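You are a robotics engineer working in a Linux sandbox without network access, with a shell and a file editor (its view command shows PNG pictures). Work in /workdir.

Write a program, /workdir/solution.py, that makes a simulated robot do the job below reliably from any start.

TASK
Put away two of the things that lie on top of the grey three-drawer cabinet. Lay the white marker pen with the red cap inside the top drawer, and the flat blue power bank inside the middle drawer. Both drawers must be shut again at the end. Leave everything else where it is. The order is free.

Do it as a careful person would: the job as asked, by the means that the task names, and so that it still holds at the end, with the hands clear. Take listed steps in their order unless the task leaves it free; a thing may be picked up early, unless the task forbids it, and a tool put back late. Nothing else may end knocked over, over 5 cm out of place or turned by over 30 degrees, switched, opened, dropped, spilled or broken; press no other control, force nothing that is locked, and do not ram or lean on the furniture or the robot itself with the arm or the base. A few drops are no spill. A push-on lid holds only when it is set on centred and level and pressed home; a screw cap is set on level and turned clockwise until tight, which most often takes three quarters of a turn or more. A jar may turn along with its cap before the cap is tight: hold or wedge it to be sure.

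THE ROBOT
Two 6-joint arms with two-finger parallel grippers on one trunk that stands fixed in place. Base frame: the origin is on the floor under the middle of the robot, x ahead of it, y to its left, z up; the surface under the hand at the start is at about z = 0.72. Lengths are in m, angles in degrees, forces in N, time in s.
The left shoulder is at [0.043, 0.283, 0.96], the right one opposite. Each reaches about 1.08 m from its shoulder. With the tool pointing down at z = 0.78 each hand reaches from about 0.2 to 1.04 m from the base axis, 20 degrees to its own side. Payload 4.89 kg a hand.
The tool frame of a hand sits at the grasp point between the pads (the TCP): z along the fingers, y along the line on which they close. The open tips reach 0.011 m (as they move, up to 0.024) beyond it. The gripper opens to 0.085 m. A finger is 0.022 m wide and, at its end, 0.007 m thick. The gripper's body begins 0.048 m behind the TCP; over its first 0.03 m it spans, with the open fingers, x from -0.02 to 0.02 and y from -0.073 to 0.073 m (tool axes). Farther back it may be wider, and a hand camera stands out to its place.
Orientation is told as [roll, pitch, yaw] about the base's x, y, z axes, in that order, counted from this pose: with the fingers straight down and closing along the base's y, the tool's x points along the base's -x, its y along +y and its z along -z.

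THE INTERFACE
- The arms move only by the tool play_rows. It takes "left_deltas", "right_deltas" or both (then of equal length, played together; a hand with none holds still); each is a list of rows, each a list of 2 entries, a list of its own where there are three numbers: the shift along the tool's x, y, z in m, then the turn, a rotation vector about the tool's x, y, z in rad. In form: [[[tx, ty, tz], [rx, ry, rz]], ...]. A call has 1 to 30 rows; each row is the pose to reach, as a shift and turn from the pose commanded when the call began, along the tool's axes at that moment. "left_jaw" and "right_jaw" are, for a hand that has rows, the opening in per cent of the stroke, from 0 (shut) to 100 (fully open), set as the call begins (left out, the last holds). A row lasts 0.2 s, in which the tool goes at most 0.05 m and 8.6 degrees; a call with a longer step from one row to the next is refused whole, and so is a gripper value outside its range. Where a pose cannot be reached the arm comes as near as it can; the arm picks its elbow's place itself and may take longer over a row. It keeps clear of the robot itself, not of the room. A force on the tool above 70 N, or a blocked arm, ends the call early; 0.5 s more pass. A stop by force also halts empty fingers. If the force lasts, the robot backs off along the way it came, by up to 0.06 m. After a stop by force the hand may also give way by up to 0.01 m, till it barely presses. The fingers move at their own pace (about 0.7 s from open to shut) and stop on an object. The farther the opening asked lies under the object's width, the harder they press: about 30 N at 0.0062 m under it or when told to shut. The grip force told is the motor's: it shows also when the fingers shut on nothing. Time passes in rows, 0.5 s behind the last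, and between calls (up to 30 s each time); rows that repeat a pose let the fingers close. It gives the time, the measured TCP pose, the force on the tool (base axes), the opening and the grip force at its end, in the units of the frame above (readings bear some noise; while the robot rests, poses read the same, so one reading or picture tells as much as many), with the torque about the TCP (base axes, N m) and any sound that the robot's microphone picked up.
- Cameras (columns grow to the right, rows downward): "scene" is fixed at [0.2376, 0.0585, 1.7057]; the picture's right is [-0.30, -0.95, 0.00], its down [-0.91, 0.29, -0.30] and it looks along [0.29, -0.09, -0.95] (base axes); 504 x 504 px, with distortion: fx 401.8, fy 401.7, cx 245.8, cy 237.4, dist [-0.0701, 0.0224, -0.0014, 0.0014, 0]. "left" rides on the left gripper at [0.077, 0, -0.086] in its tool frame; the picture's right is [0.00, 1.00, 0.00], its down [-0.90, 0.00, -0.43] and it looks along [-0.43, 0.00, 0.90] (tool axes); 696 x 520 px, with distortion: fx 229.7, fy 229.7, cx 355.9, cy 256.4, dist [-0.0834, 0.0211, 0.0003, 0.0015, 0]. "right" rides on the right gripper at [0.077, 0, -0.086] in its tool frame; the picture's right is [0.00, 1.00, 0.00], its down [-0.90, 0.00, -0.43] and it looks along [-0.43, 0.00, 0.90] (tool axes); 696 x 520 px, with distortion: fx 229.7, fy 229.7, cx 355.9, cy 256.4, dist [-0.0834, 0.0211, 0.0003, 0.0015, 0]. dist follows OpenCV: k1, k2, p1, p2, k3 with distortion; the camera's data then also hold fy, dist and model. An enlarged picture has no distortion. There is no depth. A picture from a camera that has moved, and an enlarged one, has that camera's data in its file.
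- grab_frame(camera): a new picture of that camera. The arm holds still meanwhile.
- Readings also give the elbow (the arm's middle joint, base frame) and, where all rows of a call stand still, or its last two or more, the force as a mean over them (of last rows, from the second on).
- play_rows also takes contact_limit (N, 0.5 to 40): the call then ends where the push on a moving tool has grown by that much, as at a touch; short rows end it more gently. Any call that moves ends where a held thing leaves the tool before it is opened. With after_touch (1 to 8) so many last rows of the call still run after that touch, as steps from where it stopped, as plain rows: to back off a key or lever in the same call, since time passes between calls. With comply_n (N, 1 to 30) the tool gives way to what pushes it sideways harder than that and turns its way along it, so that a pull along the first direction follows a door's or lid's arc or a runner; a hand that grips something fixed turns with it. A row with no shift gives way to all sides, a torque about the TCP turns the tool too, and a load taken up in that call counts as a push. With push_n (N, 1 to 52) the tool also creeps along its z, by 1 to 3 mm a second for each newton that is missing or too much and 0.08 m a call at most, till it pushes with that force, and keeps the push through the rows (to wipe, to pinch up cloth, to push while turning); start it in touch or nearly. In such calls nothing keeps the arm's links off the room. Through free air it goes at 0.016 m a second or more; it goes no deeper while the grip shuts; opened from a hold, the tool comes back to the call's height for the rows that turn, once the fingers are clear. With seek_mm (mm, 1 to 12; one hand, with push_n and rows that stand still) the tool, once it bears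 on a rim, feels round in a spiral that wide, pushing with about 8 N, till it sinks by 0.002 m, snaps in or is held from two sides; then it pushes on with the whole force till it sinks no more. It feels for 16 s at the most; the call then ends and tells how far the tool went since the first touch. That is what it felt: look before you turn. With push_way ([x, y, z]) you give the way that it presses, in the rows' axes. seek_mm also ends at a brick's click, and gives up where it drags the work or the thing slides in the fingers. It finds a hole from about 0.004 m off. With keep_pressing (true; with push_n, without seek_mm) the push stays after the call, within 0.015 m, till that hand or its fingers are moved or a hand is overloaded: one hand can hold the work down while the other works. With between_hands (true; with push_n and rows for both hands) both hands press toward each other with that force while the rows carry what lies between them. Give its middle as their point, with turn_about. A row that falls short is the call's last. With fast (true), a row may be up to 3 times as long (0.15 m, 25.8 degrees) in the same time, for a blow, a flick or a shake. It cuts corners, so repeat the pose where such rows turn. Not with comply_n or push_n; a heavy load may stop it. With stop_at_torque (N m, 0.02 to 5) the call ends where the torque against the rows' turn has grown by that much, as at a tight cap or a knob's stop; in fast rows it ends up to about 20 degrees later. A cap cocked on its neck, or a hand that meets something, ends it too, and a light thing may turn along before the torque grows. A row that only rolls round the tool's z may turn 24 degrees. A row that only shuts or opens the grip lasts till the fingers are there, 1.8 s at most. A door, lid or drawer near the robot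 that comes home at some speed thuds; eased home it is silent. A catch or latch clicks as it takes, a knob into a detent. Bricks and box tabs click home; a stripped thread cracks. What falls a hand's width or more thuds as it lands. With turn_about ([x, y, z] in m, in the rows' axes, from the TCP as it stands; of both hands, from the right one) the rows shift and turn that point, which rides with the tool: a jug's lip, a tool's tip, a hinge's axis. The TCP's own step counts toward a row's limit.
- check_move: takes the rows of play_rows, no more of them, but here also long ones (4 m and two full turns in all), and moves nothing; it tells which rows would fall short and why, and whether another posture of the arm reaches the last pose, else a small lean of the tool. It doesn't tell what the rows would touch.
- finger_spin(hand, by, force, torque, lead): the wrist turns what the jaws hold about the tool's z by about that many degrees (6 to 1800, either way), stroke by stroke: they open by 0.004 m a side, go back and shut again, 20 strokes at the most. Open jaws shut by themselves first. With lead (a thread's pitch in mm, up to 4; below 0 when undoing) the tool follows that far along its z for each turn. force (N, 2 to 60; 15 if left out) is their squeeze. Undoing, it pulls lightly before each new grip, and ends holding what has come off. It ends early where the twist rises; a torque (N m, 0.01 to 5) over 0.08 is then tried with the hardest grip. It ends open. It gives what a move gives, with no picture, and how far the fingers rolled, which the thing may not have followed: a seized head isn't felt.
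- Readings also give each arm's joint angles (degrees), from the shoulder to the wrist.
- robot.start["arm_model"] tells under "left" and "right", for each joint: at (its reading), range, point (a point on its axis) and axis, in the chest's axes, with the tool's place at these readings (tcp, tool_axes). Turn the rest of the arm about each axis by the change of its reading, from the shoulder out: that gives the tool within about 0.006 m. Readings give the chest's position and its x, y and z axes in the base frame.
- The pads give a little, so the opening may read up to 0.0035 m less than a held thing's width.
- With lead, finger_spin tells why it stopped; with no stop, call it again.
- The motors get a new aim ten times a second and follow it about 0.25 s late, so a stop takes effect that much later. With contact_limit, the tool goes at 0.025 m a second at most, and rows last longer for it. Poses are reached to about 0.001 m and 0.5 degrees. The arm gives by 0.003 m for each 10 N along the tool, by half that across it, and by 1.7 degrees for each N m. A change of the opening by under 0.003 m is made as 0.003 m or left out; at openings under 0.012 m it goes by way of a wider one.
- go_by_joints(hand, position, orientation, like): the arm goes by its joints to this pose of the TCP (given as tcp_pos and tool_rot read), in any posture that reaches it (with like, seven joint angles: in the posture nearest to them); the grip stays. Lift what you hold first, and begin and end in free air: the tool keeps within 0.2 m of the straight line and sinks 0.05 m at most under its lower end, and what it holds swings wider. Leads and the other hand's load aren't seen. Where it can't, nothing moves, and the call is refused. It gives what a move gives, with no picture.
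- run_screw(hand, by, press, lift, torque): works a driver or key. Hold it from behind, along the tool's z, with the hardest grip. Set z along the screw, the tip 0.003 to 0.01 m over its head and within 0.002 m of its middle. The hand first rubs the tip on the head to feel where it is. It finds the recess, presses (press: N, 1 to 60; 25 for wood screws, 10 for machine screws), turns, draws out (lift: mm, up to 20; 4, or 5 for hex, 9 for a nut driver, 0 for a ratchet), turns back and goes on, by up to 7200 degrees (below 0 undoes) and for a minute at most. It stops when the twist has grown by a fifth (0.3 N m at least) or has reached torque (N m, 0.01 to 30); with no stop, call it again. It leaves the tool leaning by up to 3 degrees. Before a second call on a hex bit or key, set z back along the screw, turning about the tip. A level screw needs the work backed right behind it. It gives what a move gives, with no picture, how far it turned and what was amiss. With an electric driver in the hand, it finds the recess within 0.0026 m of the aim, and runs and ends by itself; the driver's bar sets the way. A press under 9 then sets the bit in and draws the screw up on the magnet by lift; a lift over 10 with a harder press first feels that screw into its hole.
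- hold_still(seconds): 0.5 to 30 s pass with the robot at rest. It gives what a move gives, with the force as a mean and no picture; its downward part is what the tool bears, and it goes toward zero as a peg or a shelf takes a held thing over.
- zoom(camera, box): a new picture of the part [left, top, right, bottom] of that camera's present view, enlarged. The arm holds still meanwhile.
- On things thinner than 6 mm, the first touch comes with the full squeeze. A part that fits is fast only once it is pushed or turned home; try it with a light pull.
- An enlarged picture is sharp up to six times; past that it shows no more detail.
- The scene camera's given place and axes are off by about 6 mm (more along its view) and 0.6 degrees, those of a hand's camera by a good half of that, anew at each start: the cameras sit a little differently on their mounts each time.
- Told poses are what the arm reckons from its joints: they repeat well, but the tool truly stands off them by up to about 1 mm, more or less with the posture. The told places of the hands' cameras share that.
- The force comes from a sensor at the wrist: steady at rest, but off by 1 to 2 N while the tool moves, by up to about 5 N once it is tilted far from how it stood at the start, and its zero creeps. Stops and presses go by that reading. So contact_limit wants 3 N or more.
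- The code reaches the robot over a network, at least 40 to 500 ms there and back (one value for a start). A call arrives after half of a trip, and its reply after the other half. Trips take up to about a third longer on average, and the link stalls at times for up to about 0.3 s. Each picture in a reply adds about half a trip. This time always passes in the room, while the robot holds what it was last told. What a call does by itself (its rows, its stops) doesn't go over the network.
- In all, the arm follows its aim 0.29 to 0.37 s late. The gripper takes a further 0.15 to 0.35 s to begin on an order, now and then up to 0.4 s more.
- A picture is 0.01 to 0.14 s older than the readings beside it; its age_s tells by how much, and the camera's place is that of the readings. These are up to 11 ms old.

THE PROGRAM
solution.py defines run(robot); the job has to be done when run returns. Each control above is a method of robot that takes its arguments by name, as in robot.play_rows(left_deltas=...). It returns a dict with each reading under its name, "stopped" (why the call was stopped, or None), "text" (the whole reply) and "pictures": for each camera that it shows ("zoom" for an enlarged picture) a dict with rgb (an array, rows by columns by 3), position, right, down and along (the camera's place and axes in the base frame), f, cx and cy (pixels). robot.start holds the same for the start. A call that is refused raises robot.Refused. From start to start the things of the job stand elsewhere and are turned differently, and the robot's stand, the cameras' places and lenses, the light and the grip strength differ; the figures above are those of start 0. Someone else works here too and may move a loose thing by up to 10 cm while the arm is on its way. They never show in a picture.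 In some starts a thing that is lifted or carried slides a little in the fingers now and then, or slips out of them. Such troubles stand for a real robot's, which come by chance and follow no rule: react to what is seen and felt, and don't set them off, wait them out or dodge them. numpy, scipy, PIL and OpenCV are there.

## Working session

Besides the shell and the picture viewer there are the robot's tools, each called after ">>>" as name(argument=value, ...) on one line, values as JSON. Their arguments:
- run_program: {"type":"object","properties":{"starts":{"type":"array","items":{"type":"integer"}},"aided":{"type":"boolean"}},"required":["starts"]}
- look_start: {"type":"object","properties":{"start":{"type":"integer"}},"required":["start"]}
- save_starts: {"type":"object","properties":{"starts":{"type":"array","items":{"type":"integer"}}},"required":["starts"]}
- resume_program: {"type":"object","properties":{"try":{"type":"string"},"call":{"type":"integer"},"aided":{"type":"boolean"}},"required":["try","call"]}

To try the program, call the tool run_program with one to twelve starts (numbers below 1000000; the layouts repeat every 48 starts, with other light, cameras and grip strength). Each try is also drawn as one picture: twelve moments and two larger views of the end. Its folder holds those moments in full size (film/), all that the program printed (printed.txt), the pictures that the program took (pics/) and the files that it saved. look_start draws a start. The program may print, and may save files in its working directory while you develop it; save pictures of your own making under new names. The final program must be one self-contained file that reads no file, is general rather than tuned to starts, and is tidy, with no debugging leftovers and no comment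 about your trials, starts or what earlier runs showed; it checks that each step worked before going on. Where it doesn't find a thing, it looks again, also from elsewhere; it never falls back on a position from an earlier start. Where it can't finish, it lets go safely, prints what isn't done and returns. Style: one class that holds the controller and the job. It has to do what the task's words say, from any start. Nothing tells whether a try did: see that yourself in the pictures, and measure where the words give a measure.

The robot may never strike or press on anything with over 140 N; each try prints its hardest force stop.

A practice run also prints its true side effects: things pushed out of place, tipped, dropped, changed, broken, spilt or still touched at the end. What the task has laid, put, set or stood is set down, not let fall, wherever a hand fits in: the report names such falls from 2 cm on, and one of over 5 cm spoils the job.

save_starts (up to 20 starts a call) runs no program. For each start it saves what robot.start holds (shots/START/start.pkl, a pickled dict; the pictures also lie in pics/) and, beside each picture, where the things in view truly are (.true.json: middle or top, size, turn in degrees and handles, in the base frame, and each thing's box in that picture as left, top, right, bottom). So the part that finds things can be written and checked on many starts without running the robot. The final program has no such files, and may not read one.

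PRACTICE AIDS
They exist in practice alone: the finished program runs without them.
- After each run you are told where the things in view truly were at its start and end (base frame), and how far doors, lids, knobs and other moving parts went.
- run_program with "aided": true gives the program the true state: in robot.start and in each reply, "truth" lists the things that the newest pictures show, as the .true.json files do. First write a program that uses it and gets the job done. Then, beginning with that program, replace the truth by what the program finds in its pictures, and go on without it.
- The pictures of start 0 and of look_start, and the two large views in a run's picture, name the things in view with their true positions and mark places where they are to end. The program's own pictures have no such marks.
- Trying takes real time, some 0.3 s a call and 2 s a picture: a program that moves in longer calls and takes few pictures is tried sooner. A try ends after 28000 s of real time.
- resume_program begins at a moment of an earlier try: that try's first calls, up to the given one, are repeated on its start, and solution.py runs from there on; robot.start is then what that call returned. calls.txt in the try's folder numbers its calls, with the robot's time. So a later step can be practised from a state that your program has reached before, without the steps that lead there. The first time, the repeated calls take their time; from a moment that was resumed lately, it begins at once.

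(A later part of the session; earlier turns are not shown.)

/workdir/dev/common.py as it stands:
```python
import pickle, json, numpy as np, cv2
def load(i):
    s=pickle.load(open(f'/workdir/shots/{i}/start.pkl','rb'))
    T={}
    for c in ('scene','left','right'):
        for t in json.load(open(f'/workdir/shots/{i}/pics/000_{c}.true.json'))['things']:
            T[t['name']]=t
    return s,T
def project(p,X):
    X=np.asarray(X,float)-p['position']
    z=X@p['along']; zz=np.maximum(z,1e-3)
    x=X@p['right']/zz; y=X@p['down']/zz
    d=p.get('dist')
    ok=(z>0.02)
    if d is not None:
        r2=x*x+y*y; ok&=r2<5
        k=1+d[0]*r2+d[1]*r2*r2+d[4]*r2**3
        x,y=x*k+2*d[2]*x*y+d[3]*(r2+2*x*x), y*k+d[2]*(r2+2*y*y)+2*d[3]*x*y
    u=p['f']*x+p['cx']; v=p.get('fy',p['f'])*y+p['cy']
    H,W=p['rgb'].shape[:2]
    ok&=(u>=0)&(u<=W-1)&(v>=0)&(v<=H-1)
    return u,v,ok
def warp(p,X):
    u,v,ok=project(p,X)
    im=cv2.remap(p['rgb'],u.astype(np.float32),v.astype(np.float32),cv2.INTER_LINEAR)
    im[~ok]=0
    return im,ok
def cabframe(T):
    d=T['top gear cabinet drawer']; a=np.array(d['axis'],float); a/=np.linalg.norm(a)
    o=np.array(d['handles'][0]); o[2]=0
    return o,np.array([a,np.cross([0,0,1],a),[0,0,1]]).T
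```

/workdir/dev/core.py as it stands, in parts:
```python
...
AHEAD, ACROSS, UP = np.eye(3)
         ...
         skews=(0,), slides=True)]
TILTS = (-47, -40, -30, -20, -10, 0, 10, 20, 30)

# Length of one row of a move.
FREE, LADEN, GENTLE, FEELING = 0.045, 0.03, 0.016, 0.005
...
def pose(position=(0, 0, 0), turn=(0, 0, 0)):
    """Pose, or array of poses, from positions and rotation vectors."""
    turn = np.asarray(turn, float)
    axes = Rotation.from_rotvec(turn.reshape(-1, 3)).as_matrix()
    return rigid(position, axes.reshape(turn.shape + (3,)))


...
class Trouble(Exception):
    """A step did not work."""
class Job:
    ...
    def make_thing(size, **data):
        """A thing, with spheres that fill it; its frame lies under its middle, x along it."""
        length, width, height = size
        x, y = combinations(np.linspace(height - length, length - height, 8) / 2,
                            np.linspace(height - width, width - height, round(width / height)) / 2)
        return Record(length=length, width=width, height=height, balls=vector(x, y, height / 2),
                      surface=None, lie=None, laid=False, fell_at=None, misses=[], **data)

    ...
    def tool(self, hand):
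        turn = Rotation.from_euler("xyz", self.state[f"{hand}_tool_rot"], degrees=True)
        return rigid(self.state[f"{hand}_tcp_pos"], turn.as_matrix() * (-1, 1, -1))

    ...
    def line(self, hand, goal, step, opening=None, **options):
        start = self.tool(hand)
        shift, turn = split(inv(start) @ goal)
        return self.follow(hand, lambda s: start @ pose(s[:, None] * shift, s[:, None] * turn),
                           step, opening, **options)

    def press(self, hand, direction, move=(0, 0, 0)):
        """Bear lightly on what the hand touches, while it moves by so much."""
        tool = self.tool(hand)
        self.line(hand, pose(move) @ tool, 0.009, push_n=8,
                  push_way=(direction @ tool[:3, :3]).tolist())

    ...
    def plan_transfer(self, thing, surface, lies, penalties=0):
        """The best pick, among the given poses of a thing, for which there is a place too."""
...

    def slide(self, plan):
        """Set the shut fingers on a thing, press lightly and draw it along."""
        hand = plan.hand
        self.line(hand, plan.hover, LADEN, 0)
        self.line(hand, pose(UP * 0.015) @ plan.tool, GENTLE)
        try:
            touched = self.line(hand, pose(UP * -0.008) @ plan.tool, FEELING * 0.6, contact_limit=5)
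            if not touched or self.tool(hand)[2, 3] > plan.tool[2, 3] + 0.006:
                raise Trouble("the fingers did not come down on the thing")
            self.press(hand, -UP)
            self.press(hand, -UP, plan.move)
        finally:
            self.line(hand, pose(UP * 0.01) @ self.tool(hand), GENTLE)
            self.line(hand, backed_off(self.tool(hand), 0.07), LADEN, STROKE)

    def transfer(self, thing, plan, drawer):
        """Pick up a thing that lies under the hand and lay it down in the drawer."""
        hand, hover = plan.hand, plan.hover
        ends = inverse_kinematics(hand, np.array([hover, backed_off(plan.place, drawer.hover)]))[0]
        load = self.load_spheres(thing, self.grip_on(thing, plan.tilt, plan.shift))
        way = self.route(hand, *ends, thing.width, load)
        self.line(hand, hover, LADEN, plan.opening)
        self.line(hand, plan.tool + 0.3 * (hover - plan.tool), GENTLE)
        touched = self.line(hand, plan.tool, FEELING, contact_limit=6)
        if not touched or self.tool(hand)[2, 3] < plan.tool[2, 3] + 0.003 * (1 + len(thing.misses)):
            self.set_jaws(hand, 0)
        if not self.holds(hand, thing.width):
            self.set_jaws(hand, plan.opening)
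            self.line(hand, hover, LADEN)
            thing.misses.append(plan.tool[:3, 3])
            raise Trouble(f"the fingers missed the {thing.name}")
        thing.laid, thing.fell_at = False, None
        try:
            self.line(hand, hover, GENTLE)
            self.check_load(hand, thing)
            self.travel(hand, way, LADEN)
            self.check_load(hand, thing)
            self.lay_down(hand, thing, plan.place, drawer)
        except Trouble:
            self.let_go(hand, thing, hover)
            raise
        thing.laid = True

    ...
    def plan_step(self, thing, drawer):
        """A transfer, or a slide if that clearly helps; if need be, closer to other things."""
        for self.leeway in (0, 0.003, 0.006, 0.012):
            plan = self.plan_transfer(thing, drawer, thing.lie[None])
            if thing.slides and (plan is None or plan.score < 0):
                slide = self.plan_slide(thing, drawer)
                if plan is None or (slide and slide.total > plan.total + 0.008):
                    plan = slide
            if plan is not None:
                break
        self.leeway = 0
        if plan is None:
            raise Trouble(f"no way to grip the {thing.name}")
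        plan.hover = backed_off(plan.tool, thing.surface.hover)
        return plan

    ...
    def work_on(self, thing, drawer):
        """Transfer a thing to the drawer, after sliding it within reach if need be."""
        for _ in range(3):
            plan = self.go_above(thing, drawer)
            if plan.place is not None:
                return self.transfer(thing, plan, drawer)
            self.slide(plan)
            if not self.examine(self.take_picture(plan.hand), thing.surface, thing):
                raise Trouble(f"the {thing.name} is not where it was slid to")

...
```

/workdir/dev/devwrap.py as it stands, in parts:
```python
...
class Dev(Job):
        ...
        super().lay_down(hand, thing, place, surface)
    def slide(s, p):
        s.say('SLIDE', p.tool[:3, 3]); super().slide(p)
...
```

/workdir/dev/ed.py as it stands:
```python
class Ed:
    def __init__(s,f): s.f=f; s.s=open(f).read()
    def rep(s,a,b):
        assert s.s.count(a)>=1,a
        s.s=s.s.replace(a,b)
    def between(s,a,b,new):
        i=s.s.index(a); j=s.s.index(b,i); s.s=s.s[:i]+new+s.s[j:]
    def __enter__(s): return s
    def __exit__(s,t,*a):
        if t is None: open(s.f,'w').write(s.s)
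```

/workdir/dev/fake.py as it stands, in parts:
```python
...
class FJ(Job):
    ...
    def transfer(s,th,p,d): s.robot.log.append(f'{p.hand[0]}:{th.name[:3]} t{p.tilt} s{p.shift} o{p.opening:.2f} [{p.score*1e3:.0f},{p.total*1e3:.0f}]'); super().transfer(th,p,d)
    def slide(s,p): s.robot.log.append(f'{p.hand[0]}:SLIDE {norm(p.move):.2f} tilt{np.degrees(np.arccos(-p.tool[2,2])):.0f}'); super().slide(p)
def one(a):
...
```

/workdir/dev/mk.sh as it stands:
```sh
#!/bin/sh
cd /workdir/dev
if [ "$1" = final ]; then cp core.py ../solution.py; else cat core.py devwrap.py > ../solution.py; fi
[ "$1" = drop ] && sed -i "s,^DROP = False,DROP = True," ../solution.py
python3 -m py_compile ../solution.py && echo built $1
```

>>> run_program(starts=[1071,1074,1079,1087,1084,1076], aided=true)

```text
start 1071: the program ran to its end; ended at 776 s after 354 calls; force stops 0; side effects: battery was pushed out of place; battery was pushed out of place; picture: runs/014_start1071/film.png
truly, at the start (base frame, m): top gear cabinet drawer middle [0.767, -0.13, 0.606], slid to 0.0 (shut 0.0, open 0.455); marker pen middle [0.75, -0.238, 0.729], turned -118.0 degrees; middle gear cabinet drawer middle [0.763, -0.127, 0.408], slid to 0.0 (shut 0.0, open 0.455); power bank middle [0.991, -0.128, 0.728], turned 180.0 degrees; torch middle [0.691, -0.155, 0.742], turned -129.0 degrees; masking tape middle [0.825, 0.001, 0.732], turned -136.0 degrees; highlighter middle [0.89, -0.316, 0.728], turned -107.0 degrees
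truly, at the end (base frame, m): top gear cabinet drawer middle [0.767, -0.13, 0.606], slid to -0.0 (shut 0.0, open 0.455); marker pen middle [0.718, -0.209, 0.592], turned -134.0 degrees; middle gear cabinet drawer middle [0.763, -0.127, 0.408], slid to -0.0 (shut 0.0, open 0.455)
truly, parts that move: top gear cabinet drawer slides from 0 (shut) to 455 (open) mm: 0 at the start, 0 to 344.8 on the way, -0 at the end; middle gear cabinet drawer slides from 0 (shut) to 455 (open) mm: 0 at the start, 0 to 425.5 on the way, -0 at the end; bottom gear cabinet drawer slides from 0 (shut) to 455 (open) mm: 0 at the start, 0 to 0 on the way, 0 at the end
Trouble: TESTDROP.
Trouble: the fingers missed the marker.
Trouble: the fingers missed the marker.
Trouble: no way to grip the marker.
Trouble: no way to grip the marker.
Trouble: the fingers missed the marker.
Trouble: the marker could not be put away.
Trouble: the fingers missed the power bank.
Trouble: TESTDROP.
Trouble: no way to grip the marker.
Trouble: the left arm fell short.
Trouble: no way to grip the marker.
Trouble: the fingers missed the marker.

start 1074: the program ran to its end; ended at 456 s after 183 calls; force stops 0; side effects: battery was pushed out of place; picture: runs/014_start1074/film.png
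truly, at the start (base frame, m): top gear cabinet drawer middle [0.873, -0.166, 0.606], slid to 0.0 (shut 0.0, open 0.455); marker pen middle [0.859, -0.217, 0.729], turned -93.0 degrees; middle gear cabinet drawer middle [0.869, -0.162, 0.408], slid to 0.0 (shut 0.0, open 0.455); power bank middle [1.03, -0.279, 0.728], turned 32.0 degrees; torch middle [0.714, -0.171, 0.742], turned -129.0 degrees; highlighter middle [0.914, -0.332, 0.728], turned -107.0 degrees; masking tape middle [0.931, -0.034, 0.732], turned -136.0 degrees
truly, at the end (base frame, m): top gear cabinet drawer middle [0.873, -0.166, 0.606], slid to -0.0 (shut 0.0, open 0.455); middle gear cabinet drawer middle [0.869, -0.162, 0.408], slid to -0.0 (shut 0.0, open 0.455); power bank middle [0.963, -0.203, 0.373], turned 29.0 degrees
truly, parts that move: top gear cabinet drawer slides from 0 (shut) to 455 (open) mm: 0 at the start, 0 to 343.5 on the way, -0 at the end; middle gear cabinet drawer slides from 0 (shut) to 455 (open) mm: 0 at the start, 0 to 426.3 on the way, -0 at the end; bottom gear cabinet drawer slides from 0 (shut) to 455 (open) mm: 0 at the start, 0 to 0 on the way, 0 at the end
Trouble: TESTDROP.
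Trouble: TESTDROP.

start 1079: the program ran to its end; ended at 505 s after 208 calls; force stops 0; side effects: none; picture: runs/014_start1079/film.png
truly, at the start (base frame, m): top gear cabinet drawer middle [0.802, -0.236, 0.606], slid to 0.0 (shut 0.0, open 0.455); marker pen middle [0.899, -0.304, 0.729], turned 155.0 degrees; middle gear cabinet drawer middle [0.799, -0.233, 0.408], slid to 0.0 (shut 0.0, open 0.455); power bank middle [1.06, -0.394, 0.728], turned -73.0 degrees; torch middle [0.638, -0.236, 0.742], turned -129.0 degrees; highlighter middle [0.837, -0.397, 0.728], turned -107.0 degrees; masking tape middle [0.86, -0.105, 0.732], turned -136.0 degrees
truly, at the end (base frame, m): top gear cabinet drawer middle [0.802, -0.236, 0.606], slid to 0.0 (shut 0.0, open 0.455); middle gear cabinet drawer middle [0.799, -0.233, 0.408], slid to -0.0 (shut 0.0, open 0.455); power bank middle [0.897, -0.297, 0.373], turned 180.0 degrees
truly, parts that move: top gear cabinet drawer slides from 0 (shut) to 455 (open) mm: 0 at the start, 0 to 342.9 on the way, 0 at the end; middle gear cabinet drawer slides from 0 (shut) to 455 (open) mm: 0 at the start, 0 to 426.5 on the way, -0 at the end; bottom gear cabinet drawer slides from 0 (shut) to 455 (open) mm: 0 at the start, 0 to 0 on the way, 0 at the end
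Trouble: TESTDROP.
Trouble: TESTDROP.

start 1087: the program ran to its end; ended at 426 s after 181 calls; force stops 0; side effects: none; picture: runs/014_start1087/film.png
truly, at the start (base frame, m): top gear cabinet drawer middle [0.802, -0.166, 0.606], slid to 0.0 (shut 0.0, open 0.455); marker pen middle [0.709, -0.322, 0.729], turned -88.0 degrees; middle gear cabinet drawer middle [0.799, -0.162, 0.408], slid to 0.0 (shut 0.0, open 0.455); power bank middle [1.057, -0.275, 0.728], turned -138.0 degrees; torch middle [0.67, -0.197, 0.742], turned -129.0 degrees; highlighter middle [0.868, -0.358, 0.728], turned -107.0 degrees; masking tape middle [0.86, -0.034, 0.732], turned -136.0 degrees
truly, at the end (base frame, m): top gear cabinet drawer middle [0.802, -0.166, 0.606], slid to -0.0 (shut 0.0, open 0.455); middle gear cabinet drawer middle [0.799, -0.162, 0.408], slid to -0.0 (shut 0.0, open 0.455); power bank middle [0.867, -0.183, 0.373], turned 150.0 degrees
truly, parts that move: top gear cabinet drawer slides from 0 (shut) to 455 (open) mm: 0 at the start, 0 to 343.2 on the way, -0 at the end; middle gear cabinet drawer slides from 0 (shut) to 455 (open) mm: 0 at the start, 0 to 426.8 on the way, -0 at the end; bottom gear cabinet drawer slides from 0 (shut) to 455 (open) mm: 0 at the start, 0 to 0 on the way, 0 at the end
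Trouble: TESTDROP.
Trouble: the fingers did not come down on the thing.
Trouble: TESTDROP.

start 1084: the program ran to its end; ended at 904 s after 375 calls; force stops 0; side effects: power bank was dropped, not set down; power bank was let fall 15 cm into its place; picture: runs/014_start1084/film.png
truly, at the start (base frame, m): top gear cabinet drawer middle [0.767, -0.13, 0.606], slid to 0.0 (shut 0.0, open 0.455); marker pen middle [0.771, -0.304, 0.729], turned -85.0 degrees; middle gear cabinet drawer middle [0.763, -0.127, 0.408], slid to 0.0 (shut 0.0, open 0.455); power bank middle [1.085, -0.227, 0.728], turned 160.0 degrees; torch middle [0.702, -0.23, 0.742], turned -129.0 degrees; highlighter middle [0.901, -0.39, 0.728], turned -107.0 degrees; masking tape middle [0.825, 0.001, 0.732], turned -136.0 degrees
truly, at the end (base frame, m): top gear cabinet drawer middle [0.767, -0.13, 0.606], slid to -0.0 (shut 0.0, open 0.455); middle gear cabinet drawer middle [0.763, -0.127, 0.408], slid to -0.0 (shut 0.0, open 0.455); power bank middle [0.67, -0.15, 0.38], turned -3.0 degrees
truly, parts that move: top gear cabinet drawer slides from 0 (shut) to 455 (open) mm: 0 at the start, 0 to 343.1 on the way, -0 at the end; middle gear cabinet drawer slides from 0 (shut) to 455 (open) mm: 0 at the start, 0 to 424.7 on the way, -0 at the end; bottom gear cabinet drawer slides from 0 (shut) to 455 (open) mm: 0 at the start, 0 to 0 on the way, 0 at the end
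Trouble: TESTDROP.
Trouble: TESTDROP.
Trouble: the fingers missed the power bank.
Trouble: the fingers did not come down on the thing.
Trouble: the fingers did not come down on the thing.
Trouble: the fingers did not come down on the thing.
solution.py:1286: RuntimeWarning: invalid value encountered in arccos
  if p.place is None: s.say('plan slide', p.hand, p.move, f'tilt {np.degrees(np.arccos(-p.tool[2, 2])):.0f} cpu {time.process_time() - t:.1f}')
Trouble: the fingers did not come down on the thing.
Trouble: the power bank could not be put away.
Trouble: the fingers did not come down on the thing.
Trouble: the fingers did not come down on the thing.
Trouble: the fingers did not come down on the thing.
Trouble: the fingers did not come down on the thing.
Trouble: the fingers did not come down on the thing.
Trouble: the fingers did not come down on the thing.
Trouble: the power bank could not be put away.
Not done: the power bank is not laid in the middle drawer.

start 1076: the program ran to its end; ended at 902 s after 388 calls; force stops 0; side effects: power bank was dropped, not set down; power bank was let fall 17 cm into its place; picture: runs/014_start1076/film.png
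truly, at the start (base frame, m): top gear cabinet drawer middle [0.731, -0.095, 0.606], slid to 0.0 (shut 0.0, open 0.455); marker pen middle [0.658, -0.217, 0.729], turned -97.0 degrees; middle gear cabinet drawer middle [0.728, -0.092, 0.408], slid to 0.0 (shut 0.0, open 0.455); power bank middle [1.001, -0.137, 0.728], turned 97.0 degrees; torch middle [0.564, -0.092, 0.742], turned -129.0 degrees; highlighter middle [0.764, -0.253, 0.728], turned -107.0 degrees; masking tape middle [0.789, 0.036, 0.732], turned -136.0 degrees
truly, at the end (base frame, m): top gear cabinet drawer middle [0.731, -0.095, 0.606], slid to -0.0 (shut 0.0, open 0.455); middle gear cabinet drawer middle [0.728, -0.092, 0.408], slid to -0.0 (shut 0.0, open 0.455); power bank middle [0.676, -0.165, 0.38], turned 35.0 degrees
truly, parts that move: top gear cabinet drawer slides from 0 (shut) to 455 (open) mm: 0 at the start, 0 to 342.8 on the way, -0 at the end; middle gear cabinet drawer slides from 0 (shut) to 455 (open) mm: 0 at the start, 0 to 426 on the way, -0 at the end; bottom gear cabinet drawer slides from 0 (shut) to 455 (open) mm: 0 at the start, 0 to 0 on the way, 0 at the end
Trouble: TESTDROP.
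Trouble: TESTDROP.
Trouble: the fingers did not come down on the thing.
Trouble: the fingers did not come down on the thing.
Trouble: the fingers did not come down on the thing.
Trouble: the fingers did not come down on the thing.
Trouble: the fingers did not come down on the thing.
Trouble: the power bank could not be put away.
Trouble: the fingers did not come down on the thing.
Trouble: the fingers did not come down on the thing.
Trouble: the fingers did not come down on the thing.
Trouble: the fingers did not come down on the thing.
Trouble: the fingers did not come down on the thing.
Trouble: the fingers did not come down on the thing.
Trouble: the power bank could not be put away.
Not done: the power bank is not laid in the middle drawer.
```

```bash
cd /workdir/dev && export OMP_NUM_THREADS=1 OPENBLAS_NUM_THREADS=1; ./mk.sh final; python3 sm.py 014 | sed 's/fit[0-9.]*([^)]*) //g; s/Trouble: the fingers//g; s/(-\?[0-9],-\?[0-9],-\?[0-9])//g' | cut -c1-1000; grep -h -A1 "'contact_limit': 12" ../runs/014*/log.txt | grep push_n | cut -c1-150
```

```text
built final
1071(L15): l:bar>0.34 e0t- e1c e2c T:rt0s0.0[12,41] <<Trouble: TESTDROP.>> e3c- e4t e5t T:lt-47s-0.04[-15,13] << missed the marker.>> e6c- e7t e8t T:lt-47s-0.04[-36,-8] << missed the marker.>> e9c- e10t <<Trouble: no way to grip the marker.>> e11c- e12t <<Trouble: no way to grip the marker.>> e13c- e14t e15t T:lt-47s-0.04[-57,-28] << missed the marker.>> e16c- e17t <<Trouble: the marker could not be put away.>> l:bar>0.00 l:bar>0.37 l:pan>0.42 e18m- e19c e20c S:r0.19t30 e21c e22c T:lt-20s0.0[7,28] << missed the power bank.>> e23c e24c T:rt-30s0.0[6,22] <<Trouble: TESTDROP.>> e25c- e26m e27m S:l0.07t30 e28m e29m S:l0.03t15 e30m+ e31m+ T:lt0s0.0[11,41] off e32m l:pan>0.10 l:bar>0.00 l:bar>0.34 e33t+ e34c- e35t+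 <<Trouble: no way to grip the marker.>> e36c- e37t+ e38t+ T:lt-47s-0.04[-75,-47] <<Trouble: the left arm fell short.>> e39c- e40t+ <<Trouble: no way to grip the marker.>> e41c- e42t+ e43t+ T:lt-40s-0.04[-74,-45] << missed the marker.>> e44c- e45t+ e46t+ T:lt-10s0.02[2,31] off e47t
1074(L18): l:bar>0.34 e0t- e1c e2c T:rt0s0.0[12,41] <<Trouble: TESTDROP.>> e3c- e4t e5t T:rt0s-0.04[-9,20] off e6t r:bar>0.00 l:bar>0.43 e7m- e8c e9c S:r0.09t30 e10c e11c T:rt-40s0.0[4,19] <<Trouble: TESTDROP.>> e12c- e13m e14m S:l0.02t0 e15m e16m T:lt0s0.0[5,33] off e17m l:bar>0.00 456s
1076(L20): l:bar>0.34 e0t- e1c e2c T:rt0s0.0[12,41] <<Trouble: TESTDROP.>> e3c- e4t e5t T:lt-10s0.04[-3,26] off e6t l:bar>0.00 l:bar>0.33 l:pan>0.42 e7m- e8c e9c T:rt20s0.0[8,15] <<Trouble: TESTDROP.>> e10c- e11m e12m S:l0.04t15 << did not come down on the thing.>> e13c- e14m e15m e16m S:l0.03t15 << did not come down on the thing.>> e17c- e18m e19m e20m S:l0.03t15 << did not come down on the thing.>> e21c- e22m e23m e24m S:l0.03t15 << did not come down on the thing.>> e25c- e26m e27m e28m S:l0.03t15 << did not come down on the thing.>> e29c- e30m <<Trouble: the power bank could not be put away.>> e31m e32c- e33m e34m e35m S:l0.03t15 << did not come down on the thing.>> e36c- e37m e38m S:l0.04t15 << did not come down on the thing.>> e39c- e40m e41m e42m S:l0.03t15 << did not come down on the thing.>> e43c- e44m e45m S:l0.02t0 << did not come down on the thing.>> e46c- e47m e48m S:l0.02t0 << did not come down on the thing.>> e49c- e50m e51m S:l0.04t15 << did not come down on the thing.>>
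1079(L23): l:bar>0.34 e0t- e1c e2c T:rt-10s0.0[11,40] <<Trouble: TESTDROP.>> e3c- e4t e5t T:lt0s0.0[12,41] off e6t l:bar>0.00 l:bar>0.43 e7m- e8c e9c e10c S:r0.02t30 e11c e12c S:r0.02t30 e13c e14c e15c T:rt30s0.0[6,23] <<Trouble: TESTDROP.>> e16c- e17m e18m e19m S:l0.04t0 e20m e21m T:lt10s0.0[4,24] off e22m l:bar>0.00 505s
1084(L28): l:bar>0.34 e0t- e1c e2c T:rt0s0.0[12,40] <<Trouble: TESTDROP.>> e3c- e4t e5t T:rt-20s0.04[6,34] off e6t l:bar>0.00 l:bar>0.37 l:pan>0.42 e7m- e8c e9c S:r0.12t48 e10c e11c T:rt-30s0.0[9,19] <<Trouble: TESTDROP.>> e12c- e13m e14m T:lt0s0.0[5,34] << missed the power bank.>> e15c- e16m e17m S:l0.02t0 << did not come down on the thing.>> e18c- e19m e20m S:l0.02t0 << did not come down on the thing.>> e21c- e22m e23m S:l0.02t0 << did not come down on the thing.>> e24c- e25m e26m e27m S:l0.02t0 << did not come down on the thing.>> e28c- e29m <<Trouble: the power bank could not be put away.>> e30m e31c- e32m e33m S:l0.02t0 << did not come down on the thing.>> e34c- e35m e36m S:l0.02t0 << did not come down on the thing.>> e37c- e38m e39m e40m S:l0.02t0 << did not come down on the thing.>> e41c- e42m e43m S:l0.02t0 << did not come down on the thing.>> e44c- e45m e46m e47m S:l0.03t0 << did not come down on the thing.>> e48c- e49m e50m S:l0.02t0 << did not come down on the thing.>> e51c-
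1087(L31): l:bar>0.34 e0t- e1c e2c T:rt0s0.0[12,40] <<Trouble: TESTDROP.>> e3c- e4t e5t T:rt0s0.02[10,39] off e6t l:bar>0.00 l:bar>0.43 e7m- e8c e9c S:r0.04t30 << did not come down on the thing.>> e10c e11c S:r0.08t40 e12c e13c T:rt30s0.0[4,22] <<Trouble: TESTDROP.>> e14c- e15m e16m T:lt0s0.0[12,19] off e17m l:bar>0.00 426s
   #125 t276 l n3 {'push_n': 8} p[0.612 0.056 0.627] F[-3.4  6.  -1.8] w0.0117 g21  
   #261 t574 l n3 {'push_n': 8} p[0.593 0.041 0.447] F[-8.9  2.3 -0.8] w0.0117 g21  
   #351 t767 l n3 {'push_n': 8} p[0.613 0.056 0.626] F[-2.4  4.5 -2.2] w0.0117 g21  
   #81 t199 r n3 {'push_n': 8} p[0.719 0.024 0.631] F[-4.8  6.7 -0.2] w0.0115 g24  
   #179 t443 l n3 {'push_n': 8} p[0.723 0.027 0.448] F[ 1.9 11.4  1.9] w0.0115 g24  
   #82 t200 l n3 {'push_n': 8} p[0.579 0.094 0.629] F[-9.4  2.5  2.2] w0.0115 g34  
   #384 t890 l n3 {'push_n': 8} p[0.558 0.076 0.448] F[-8.4  6.1  0.1] w0.0115 g34  
   #82 t199 l n3 {'push_n': 8} p[ 0.635 -0.061  0.627] F[-3.8  5.3  0.7] w0.0115 g44  
   #204 t493 l n3 {'push_n': 8} p[ 0.65  -0.047  0.446] F[-3.5  5.8 -0.5] w0.0115 g44  
   #83 t196 l n3 {'push_n': 8} p[0.613 0.059 0.627] F[-11.9   2.4  -2.4] w0.0120 g30  
   #371 t893 l n3 {'push_n': 8} p[0.593 0.041 0.447] F[-5.8  3.7 -0.9] w0.0116 g30  
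   #82 t196 l n3 {'push_n': 8} p[0.635 0.013 0.628] F[-3.6  7.   0.8] w0.0115 g36  
   #177 t414 l n3 {'push_n': 8} p[0.65  0.025 0.447] F[-8.1  4.5 -0.6] w0.0115 g36  
```

```bash
cd /workdir/dev && export OMP_NUM_THREADS=1 OPENBLAS_NUM_THREADS=1; R=/workdir/runs/014_start; python3 ev.py 4 1.7 ${R}1071/e04.pkl ${R}1071/e05.pkl ${R}1071/e07.pkl ${R}1071/e45.pkl ${R}1076/e11.pkl ${R}1076/e12.pkl ${R}1084/e13.pkl ${R}1084/e16.pkl; grep -B4 "missed the marker" ${R}1071/log.txt | grep -v "^--" | cut -c1-200 | head -12;  grep -B3 -m2 -E "missed the power|did not come" ${R}1084/log.txt | cut -c1-200; grep -B2 -m2 "did not come" ${R}1076/log.txt | cut -c1-200;  grep -B8 "fell short" ${R}1071/log.txt | cut -c1-260
```

```text
[147s #62] plan marker left tilt -47 shift -0.04 open 0.085 score -15,13 place [-0.246 -0.054  0.027] cpu 0.4
[147s #62] TRANSFER pick [0.465 0.248 0.611] place [0.568 0.141 0.611]
   #65 t154 l n10 {'contact_limit': 6} p[0.467 0.242 0.625] F[ 0.6 -1.3  0.6] w0.0847 g0 stopped in row 8 (left hand): the force on the tool changed by as much as was asked; the commanded pose now li 
   #66 t155 l n1 {'left_jaw': 99.99999999999999} p[0.466 0.242 0.626] F[ 1.5 -2.4  0. ] w0.0847 g0  
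Trouble: the fingers missed the marker.
[174s #76] plan marker left tilt -47 shift -0.04 open 0.085 score -36,-8 place [-0.246 -0.064  0.027] cpu 0.4
[174s #76] TRANSFER pick [0.464 0.248 0.611] place [0.575 0.148 0.611]
   #79 t181 l n10 {'contact_limit': 6} p[0.467 0.241 0.631] F[ 0.9 -1.5  0.3] w0.0847 g0 stopped in row 6 (left hand): the force on the tool changed by as much as was asked; the commanded pose now li 
   #80 t182 l n1 {'left_jaw': 99.99999999999999} p[0.467 0.241 0.632] F[ 0.8 -1.   0.7] w0.0847 g0  
Trouble: the fingers missed the marker.
[235s #105] plan marker left tilt -47 shift -0.04 open 0.085 score -57,-28 place [-0.246 -0.074  0.027] cpu 0.4
[235s #105] TRANSFER pick [0.464 0.249 0.611] place [0.583 0.155 0.611]
[349s #152] TRANSFER pick [0.372 0.147 0.384] place [0.539 0.173 0.384]
   #155 t358 l n13 {'contact_limit': 6} p[0.372 0.147 0.39 ] F[-0.9  0.5  1.4] w0.0852 g0 stopped in row 13 (left hand): the force on the tool changed by as much as was asked; the commanded pose now l
   #156 t359 l n1 {'left_jaw': 99.99999999999999} p[0.372 0.147 0.39 ] F[-0.6  0.1  1. ] w0.0852 g0  
Trouble: the fingers missed the power bank.
--
[383s #167] plan slide left [-0.014 -0.014  0.   ] tilt 0 cpu 4.5
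[383s #167] SLIDE [0.372 0.147 0.406]
   #170 t395 l n10 {'contact_limit': 5} p[0.372 0.147 0.414] F[-0.3 -0.1  1.1] w0.0000 g23 stopped in row 6 (left hand): the force on the tool changed by as much as was asked; the commanded pose now l
Trouble: the fingers did not come down on the thing.
[334s #141] SLIDE [0.37  0.14  0.408]
   #144 t343 l n10 {'contact_limit': 5} p[0.37  0.14  0.415] F[-0.1 -1.2  0.7] w0.0000 g24 stopped in row 6 (left hand): the force on the tool changed by as much as was asked; the commanded pose now l
Trouble: the fingers did not come down on the thing.
--
[394s #166] SLIDE [0.37  0.144 0.408]
   #169 t402 l n10 {'contact_limit': 5} p[0.369 0.143 0.415] F[ 0.  -1.   0.7] w0.0000 g20 stopped in row 6 (left hand): the force on the tool changed by as much as was asked; the commanded pose now l
Trouble: the fingers did not come down on the thing.
[631s #289] examine[37] top drawer marker True at [-0.094 -0.019] 97
[631s #289] plan marker left tilt -47 shift -0.04 open 0.085 score -79,-50 place [-0.246 -0.064  0.027] cpu 0.4
[641s #293] examine[38] top drawer marker True at [-0.093 -0.023] 96
[641s #293] plan marker left tilt -47 shift -0.04 open 0.085 score -75,-47 place [-0.246 -0.054  0.027] cpu 0.4
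[641s #293] TRANSFER pick [0.466 0.248 0.611] place [0.569 0.141 0.611]
   #296 t648 l n10 {'contact_limit': 6} p[0.467 0.247 0.612] F[ 1.3 -1.2  1.3] w0.0860 g0  
   #297 t650 l n1 {'left_jaw': 0.0} p[0.467 0.247 0.618] F[-0.9 -0.2 23.3] w0.0235 g21  
   #298 t653 l n1 {'left_jaw': 99.99999999999999} p[0.468 0.247 0.62 ] F[ 1.2 -1.1 -0.2] w0.0856 g0  
Trouble: the left arm fell short.
```

View /workdir/dev/m.png

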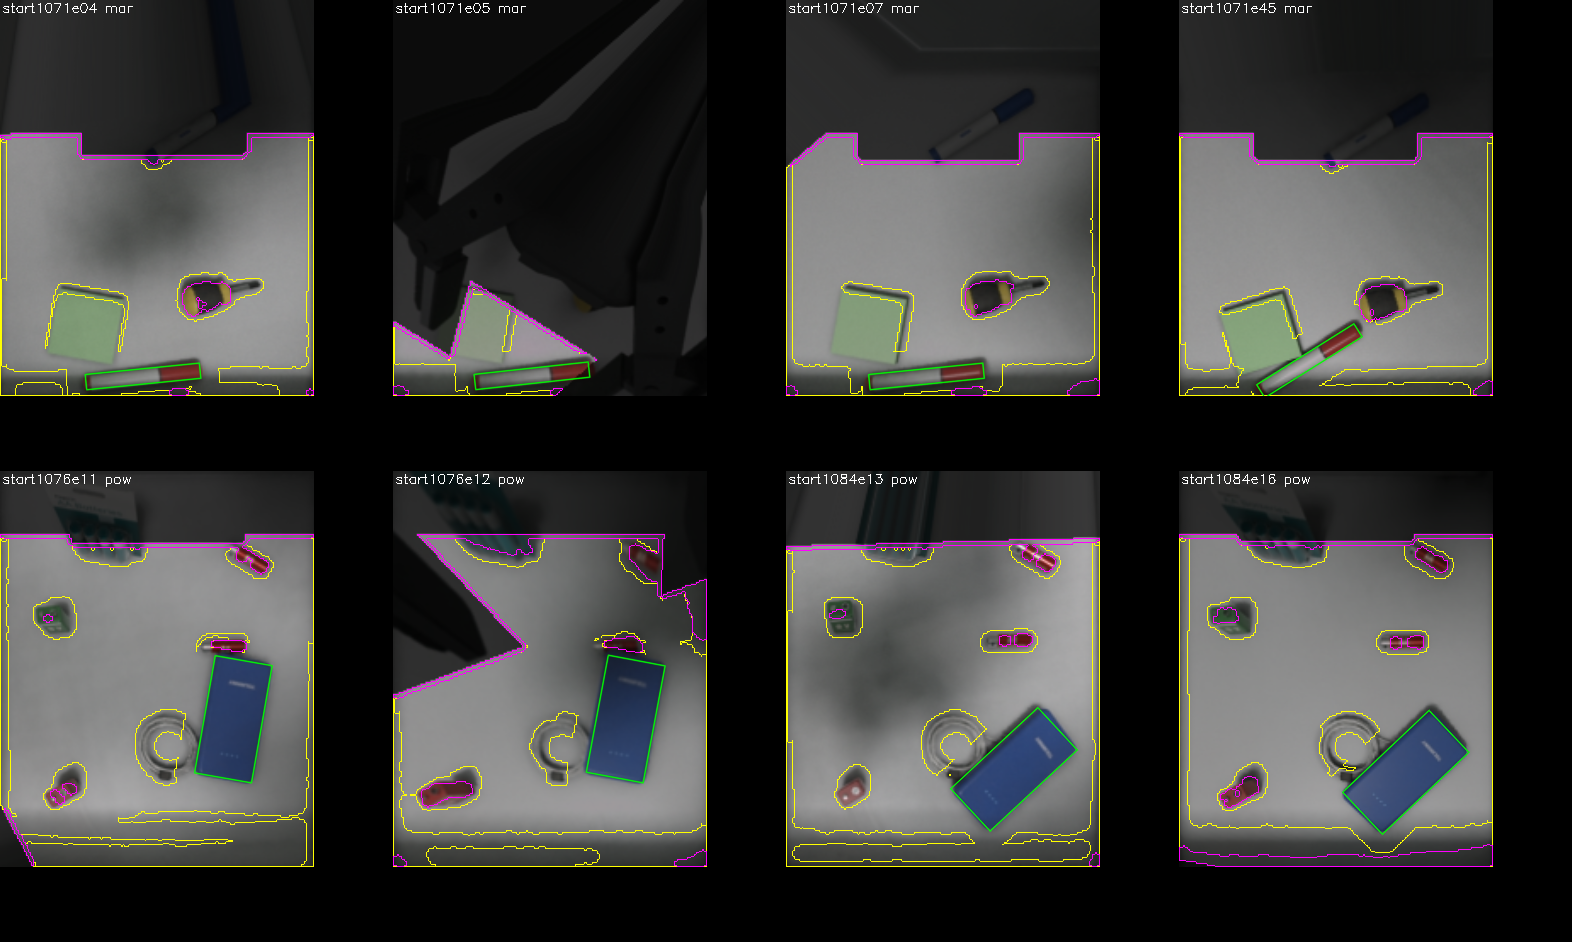

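```bash
cd /workdir/dev && export OMP_NUM_THREADS=1 OPENBLAS_NUM_THREADS=1; cat > p.py <<'E'
from ed import Ed
with Ed('core.py') as e:
    e.rep("surface=None, lie=None, laid=False, fell_at=None, misses=[], **data)","surface=None, lie=None, laid=False, fell_at=None, propped=False, misses=[],\n                      **data)")
    e.rep("def slide(self, plan):","def slide(self, thing, plan):")
    e.rep("self.slide(plan)","self.slide(thing, plan)")
    e.between("""            touched = self.line(hand, pose(UP * -0.008) @ plan.tool""","""            self.press(hand, -UP)
""","""            if not self.line(hand, pose(UP * -0.008) @ plan.tool, FEELING * 0.6, contact_limit=5):
                raise Trouble(f"the fingers missed the {thing.name}")
            if self.tool(hand)[2, 3] > plan.tool[2, 3] + 0.006 and not thing.propped:
                thing.propped = True
                raise Trouble(f"the {thing.name} rests on something")
""")
    e.rep("""        touched = self.line(hand, plan.tool, FEELING, contact_limit=6)
        if not touched or self.tool(hand)[2, 3] < plan.tool[2, 3] + 0.003 * (1 + len(thing.misses)):
""","""        self.line(hand, plan.tool, FEELING, contact_limit=6)
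        if self.tool(hand)[2, 3] < plan.tool[2, 3] + (0.013 if thing.propped else 0.008):
""")
    e.rep("thing.laid, thing.fell_at = False, None","thing.laid, thing.propped, thing.fell_at, thing.misses = False, False, None, []")
    e.between('''        """A transfer, or a slide if that clearly helps''','''                slide = self.plan_slide''','''        """A transfer, or a slide if that clearly helps; if need be, closer to other things.

        A thing that is propped on another would drag it along, so it is slid only as a last resort.
        """
        rather_grip = thing.propped and len(thing.misses) < 3
        for may_slide, self.leeway in product([False, True] if rather_grip else [True], LEEWAYS):
            plan = self.plan_transfer(thing, drawer, thing.lie[None])
            if thing.slides and may_slide and (plan is None or plan.score < 0):
''')
    e.rep("TILTS = (-47, -40, -30, -20, -10, 0, 10, 20, 30)\n","TILTS = (-47, -40, -30, -20, -10, 0, 10, 20, 30)\nLEEWAYS = (0, 0.003, 0.006, 0.012)\n")
with Ed('devwrap.py') as e:
    e.rep("def slide(s, p):","def slide(s, th, p):"); e.rep("super().slide(p)","super().slide(th, p)"); e.rep("np.arccos(-p.tool[2, 2])","np.arccos(min(1, -p.tool[2, 2]))")
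with Ed('fake.py') as e:
    e.rep("def slide(s,p):","def slide(s,th,p):"); e.rep("super().slide(p)","super().slide(th,p)")
E
python3 p.py; python3 fake.py 0 0 14 | cut -c1-250; cd ../runs; for f in $(grep -l "held thing left" 00[678]*/log.txt 013*/log.txt 009*/log.txt); do echo $f; grep -B3 -A3 "^Trouble.*held thing left" $f | grep -E "^   #.*held|examine" | cut -c1-130; grep -B6 "^Trouble.*held thing left" $f | grep TRANSFER | cut -c1-100; done
```

```text
0/0 ok t290 c100 p14 cpu12 l:bar 0.34 r:mar t0 s0.0 o0.04 [12,41] @-0.26,-0.00 l:bar 0.00 l:bar 0.42 r:SLIDE 0.03 tilt30 r:pow t-30 s0.0 o0.09 [9,21] @-0.30,-0.07 l:bar 0.00 
14/0 ok t334 c133 p14 cpu12 r:bar 0.15 r:pan 0.34 l:mar t-40 s0.02 o0.04 [6,33] @-0.26,0.03 l:pan 0.08 l:bar 0.00 l:bar 0.15 l:pan 0.35 l:SLIDE 0.03 tilt30 l:pow t-10 s0.0 o0.09 [11,28] @-0.26,-0.10 l:pan 0.10 l:bar 0.00 
007_start487/log.txt
008_start532/log.txt
   #76 t179 r n9 {} p[ 0.919 -0.129  0.794] F[ 0.5 -0.4 -0.2] w0.0000 g29 stopped in row 5 (right hand): the held thing left the t
[185s #80] examine[7] cabinet top power bank True at [-0.354 -0.105] -27 err [3.3 0.5] 0.2
[189s #82] examine[8] cabinet top power bank True at [-0.353 -0.108] -27 err [1.4 2.5] 0.2
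[168s #71] TRANSFER pick [ 0.921 -0.138  0.742] place [0.544 0.183 0.387]
008_start534/log.txt
   #78 t214 r n10 {} p[0.539 0.199 0.564] F[-0.6  0.7 -0.5] w0.0439 g2 stopped in row 10 (right hand): the held thing left the too
[224s #83] examine[7] cabinet top power bank False 
[231s #85] examine[8] middle drawer power bank True at [-0.262  0.065] -115
[192s #70] TRANSFER pick [ 0.895 -0.215  0.742] place [0.547 0.183 0.387]
008_start536/log.txt
   #30 t88 r n9 {} p[ 0.74  -0.306  0.815] F[-0.5  0.1 -0.2] w0.0000 g18 stopped in row 6 (right hand): the held thing left the to
[95s #34] examine[3] cabinet top marker True at [-0.248  0.107] 101 err [-0.3  0.3] -0.3
[100s #36] examine[4] cabinet top marker True at [-0.247  0.104] 101 err [2.7 0.5] 0.1
   #100 t265 r n9 {} p[ 0.988 -0.254  0.836] F[ 1.2 -1.2 -1.1] w0.0576 g0 stopped in row 9 (right hand): the held thing left the t
[272s #104] examine[11] cabinet top power bank True at [-0.433 -0.121] 170 err [ 0.2 -1. ] -0.3
[278s #106] examine[12] cabinet top power bank True at [-0.435 -0.12 ] -10 err [1.4 0.6] -0.1
[76s #25] TRANSFER pick [ 0.74  -0.306  0.747] place [0.541 0.018 0.611]
[252s #95] TRANSFER pick [ 1.003 -0.274  0.742] place [0.546 0.1   0.387]
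008_start538/log.txt
   #86 t228 r n8 {} p[ 0.957 -0.198  0.826] F[-1.2  0.9 -0.4] w0.0183 g0 stopped in row 8 (right hand): the held thing left the to
[235s #90] examine[9] cabinet top power bank True at [-0.419 -0.112] 119 err [-2. -7.] 0.3
[240s #92] examine[10] cabinet top power bank True at [-0.412 -0.111] -62 err [-0.9  0.9] 0.9
[216s #81] TRANSFER pick [ 0.966 -0.169  0.742] place [0.551 0.122 0.387]
013_start1045/log.txt
   #108 t254 r n17 {} p[ 0.809 -0.213  0.854] F[ 0.7 -0.1 -0.1] w0.0220 g2 stopped in row 8 (right hand): the held thing left the 
[262s #113] examine[9] cabinet top power bank True at [-0.335 -0.094] -153
[269s #116] examine[10] cabinet top power bank True at [-0.333 -0.095] -153
[240s #102] TRANSFER pick [ 0.991 -0.31   0.742] place [0.52  0.086 0.387]
009_start596/log.txt
   #80 t199 l n10 {} p[0.468 0.236 0.715] F[ 0.   0.1 -0.7] w0.0000 g22 stopped in row 8 (left hand): the held thing left the tool
[208s #85] examine[10] cabinet top marker False 
[214s #88] examine[11] top drawer marker True at [-0.152 -0.057] 62 err [3.4 4.5] -1.1
[186s #75] TRANSFER pick [0.469 0.236 0.611] place [0.436 0.052 0.611]
009_start600/log.txt
   #144 t360 r n14 {} p[ 0.871 -0.073  0.829] F[-1.  -1.3 -0.3] w0.0000 g10 stopped in row 6 (right hand): the held thing left the
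[368s #149] examine[22] cabinet top power bank True at [-0.295 -0.099] 172 err [-0. -2.] 0.4
[374s #152] examine[23] cabinet top power bank True at [-0.293 -0.099] 172 err [ 1.7 -1. ] 0.4
[346s #138] TRANSFER pick [ 0.947 -0.193  0.742] place [0.58  0.123 0.387]
```

```bash
cd /workdir/dev && ./mk.sh drop
```

```text
built drop
```

>>> run_program(starts=[1076,1084,1059,1062], aided=true)

```text
start 1076: the program ran to its end; ended at 414 s after 175 calls; force stops 0; side effects: none; picture: runs/015_start1076/film.png
truly, at the start (base frame, m): top gear cabinet drawer middle [0.731, -0.095, 0.606], slid to 0.0 (shut 0.0, open 0.455); marker pen middle [0.658, -0.217, 0.729], turned -97.0 degrees; middle gear cabinet drawer middle [0.728, -0.092, 0.408], slid to 0.0 (shut 0.0, open 0.455); power bank middle [1.001, -0.137, 0.728], turned 97.0 degrees; torch middle [0.564, -0.092, 0.742], turned -129.0 degrees; highlighter middle [0.764, -0.253, 0.728], turned -107.0 degrees; masking tape middle [0.789, 0.036, 0.732], turned -136.0 degrees
truly, at the end (base frame, m): top gear cabinet drawer middle [0.731, -0.095, 0.606], slid to -0.0 (shut 0.0, open 0.455); middle gear cabinet drawer middle [0.728, -0.092, 0.408], slid to -0.0 (shut 0.0, open 0.455); power bank middle [0.797, -0.114, 0.373], turned -15.0 degrees
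truly, parts that move: top gear cabinet drawer slides from 0 (shut) to 455 (open) mm: 0 at the start, 0 to 343.7 on the way, -0 at the end; middle gear cabinet drawer slides from 0 (shut) to 455 (open) mm: 0 at the start, 0 to 425.5 on the way, -0 at the end; bottom gear cabinet drawer slides from 0 (shut) to 455 (open) mm: 0 at the start, 0 to 0 on the way, 0 at the end
Trouble: TESTDROP.
Trouble: TESTDROP.

start 1084: the program ran to its end; ended at 458 s after 201 calls; force stops 0; side effects: power bank was dropped, not set down; power bank was let fall 15 cm into its place; picture: runs/015_start1084/film.png
truly, at the start (base frame, m): top gear cabinet drawer middle [0.767, -0.13, 0.606], slid to 0.0 (shut 0.0, open 0.455); marker pen middle [0.771, -0.304, 0.729], turned -85.0 degrees; middle gear cabinet drawer middle [0.763, -0.127, 0.408], slid to 0.0 (shut 0.0, open 0.455); power bank middle [1.085, -0.227, 0.728], turned 160.0 degrees; torch middle [0.702, -0.23, 0.742], turned -129.0 degrees; highlighter middle [0.901, -0.39, 0.728], turned -107.0 degrees; masking tape middle [0.825, 0.001, 0.732], turned -136.0 degrees
truly, at the end (base frame, m): top gear cabinet drawer middle [0.767, -0.13, 0.606], slid to 0.0 (shut 0.0, open 0.455); middle gear cabinet drawer middle [0.763, -0.127, 0.408], slid to 0.0 (shut 0.0, open 0.455); power bank middle [0.811, -0.097, 0.373], turned 58.0 degrees
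truly, parts that move: top gear cabinet drawer slides from 0 (shut) to 455 (open) mm: 0 at the start, 0 to 344.1 on the way, 0 at the end; middle gear cabinet drawer slides from 0 (shut) to 455 (open) mm: 0 at the start, 0 to 424.3 on the way, 0 at the end; bottom gear cabinet drawer slides from 0 (shut) to 455 (open) mm: 0 at the start, 0 to 0 on the way, 0 at the end
Trouble: TESTDROP.
Trouble: stopped in row 8 (right hand): the held thing left the tool; the commanded pose is now the measured one.
Trouble: TESTDROP.

start 1059: the program ran to its end; ended at 531 s after 203 calls; force stops 0; side effects: stubby screwdriver tipped; stubby screwdriver was pushed out of place; picture: runs/015_start1059/film.png
truly, at the start (base frame, m): top gear cabinet drawer middle [0.731, -0.095, 0.606], slid to 0.0 (shut 0.0, open 0.455); marker pen middle [0.725, -0.19, 0.729], turned 63.0 degrees; middle gear cabinet drawer middle [0.728, -0.092, 0.408], slid to 0.0 (shut 0.0, open 0.455); power bank middle [1.054, -0.191, 0.728], turned 109.0 degrees; highlighter middle [0.786, -0.275, 0.728], turned -107.0 degrees; torch middle [0.586, -0.114, 0.742], turned -129.0 degrees; masking tape middle [0.789, 0.036, 0.732], turned -136.0 degrees
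truly, at the end (base frame, m): top gear cabinet drawer middle [0.731, -0.095, 0.606], slid to -0.0 (shut 0.0, open 0.455); middle gear cabinet drawer middle [0.728, -0.092, 0.408], slid to 0.0 (shut 0.0, open 0.455); power bank middle [0.82, -0.063, 0.373], turned -180.0 degrees
truly, parts that move: top gear cabinet drawer slides from 0 (shut) to 455 (open) mm: 0 at the start, 0 to 342.9 on the way, -0 at the end; middle gear cabinet drawer slides from 0 (shut) to 455 (open) mm: 0 at the start, 0 to 425.7 on the way, 0 at the end; bottom gear cabinet drawer slides from 0 (shut) to 455 (open) mm: 0 at the start, 0 to 0 on the way, 0 at the end
Trouble: TESTDROP.
Trouble: TESTDROP.

start 1062: the program ran to its end; ended at 415 s after 172 calls; force stops 0; side effects: usb cable was pushed out of place; picture: runs/015_start1062/film.png
truly, at the start (base frame, m): top gear cabinet drawer middle [0.767, -0.13, 0.606], slid to 0.0 (shut 0.0, open 0.455); marker pen middle [0.711, -0.028, 0.729], turned -39.0 degrees; middle gear cabinet drawer middle [0.763, -0.127, 0.408], slid to 0.0 (shut 0.0, open 0.455); power bank middle [0.895, -0.215, 0.728], turned -80.0 degrees; torch middle [0.699, -0.227, 0.742], turned -129.0 degrees; masking tape middle [0.825, 0.001, 0.732], turned -136.0 degrees; highlighter middle [0.898, -0.387, 0.728], turned -107.0 degrees
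truly, at the end (base frame, m): top gear cabinet drawer middle [0.767, -0.13, 0.606], slid to 0.0 (shut 0.0, open 0.455); middle gear cabinet drawer middle [0.763, -0.127, 0.408], slid to 0.0 (shut 0.0, open 0.455); power bank middle [0.848, -0.191, 0.373], turned -165.0 degrees
truly, parts that move: top gear cabinet drawer slides from 0 (shut) to 455 (open) mm: 0 at the start, 0 to 341.1 on the way, 0 at the end; middle gear cabinet drawer slides from 0 (shut) to 455 (open) mm: 0 at the start, 0 to 421 on the way, 0 at the end; bottom gear cabinet drawer slides from 0 (shut) to 455 (open) mm: 0 at the start, 0 to 0 on the way, 0 at the end
Trouble: TESTDROP.
Trouble: TESTDROP.
```

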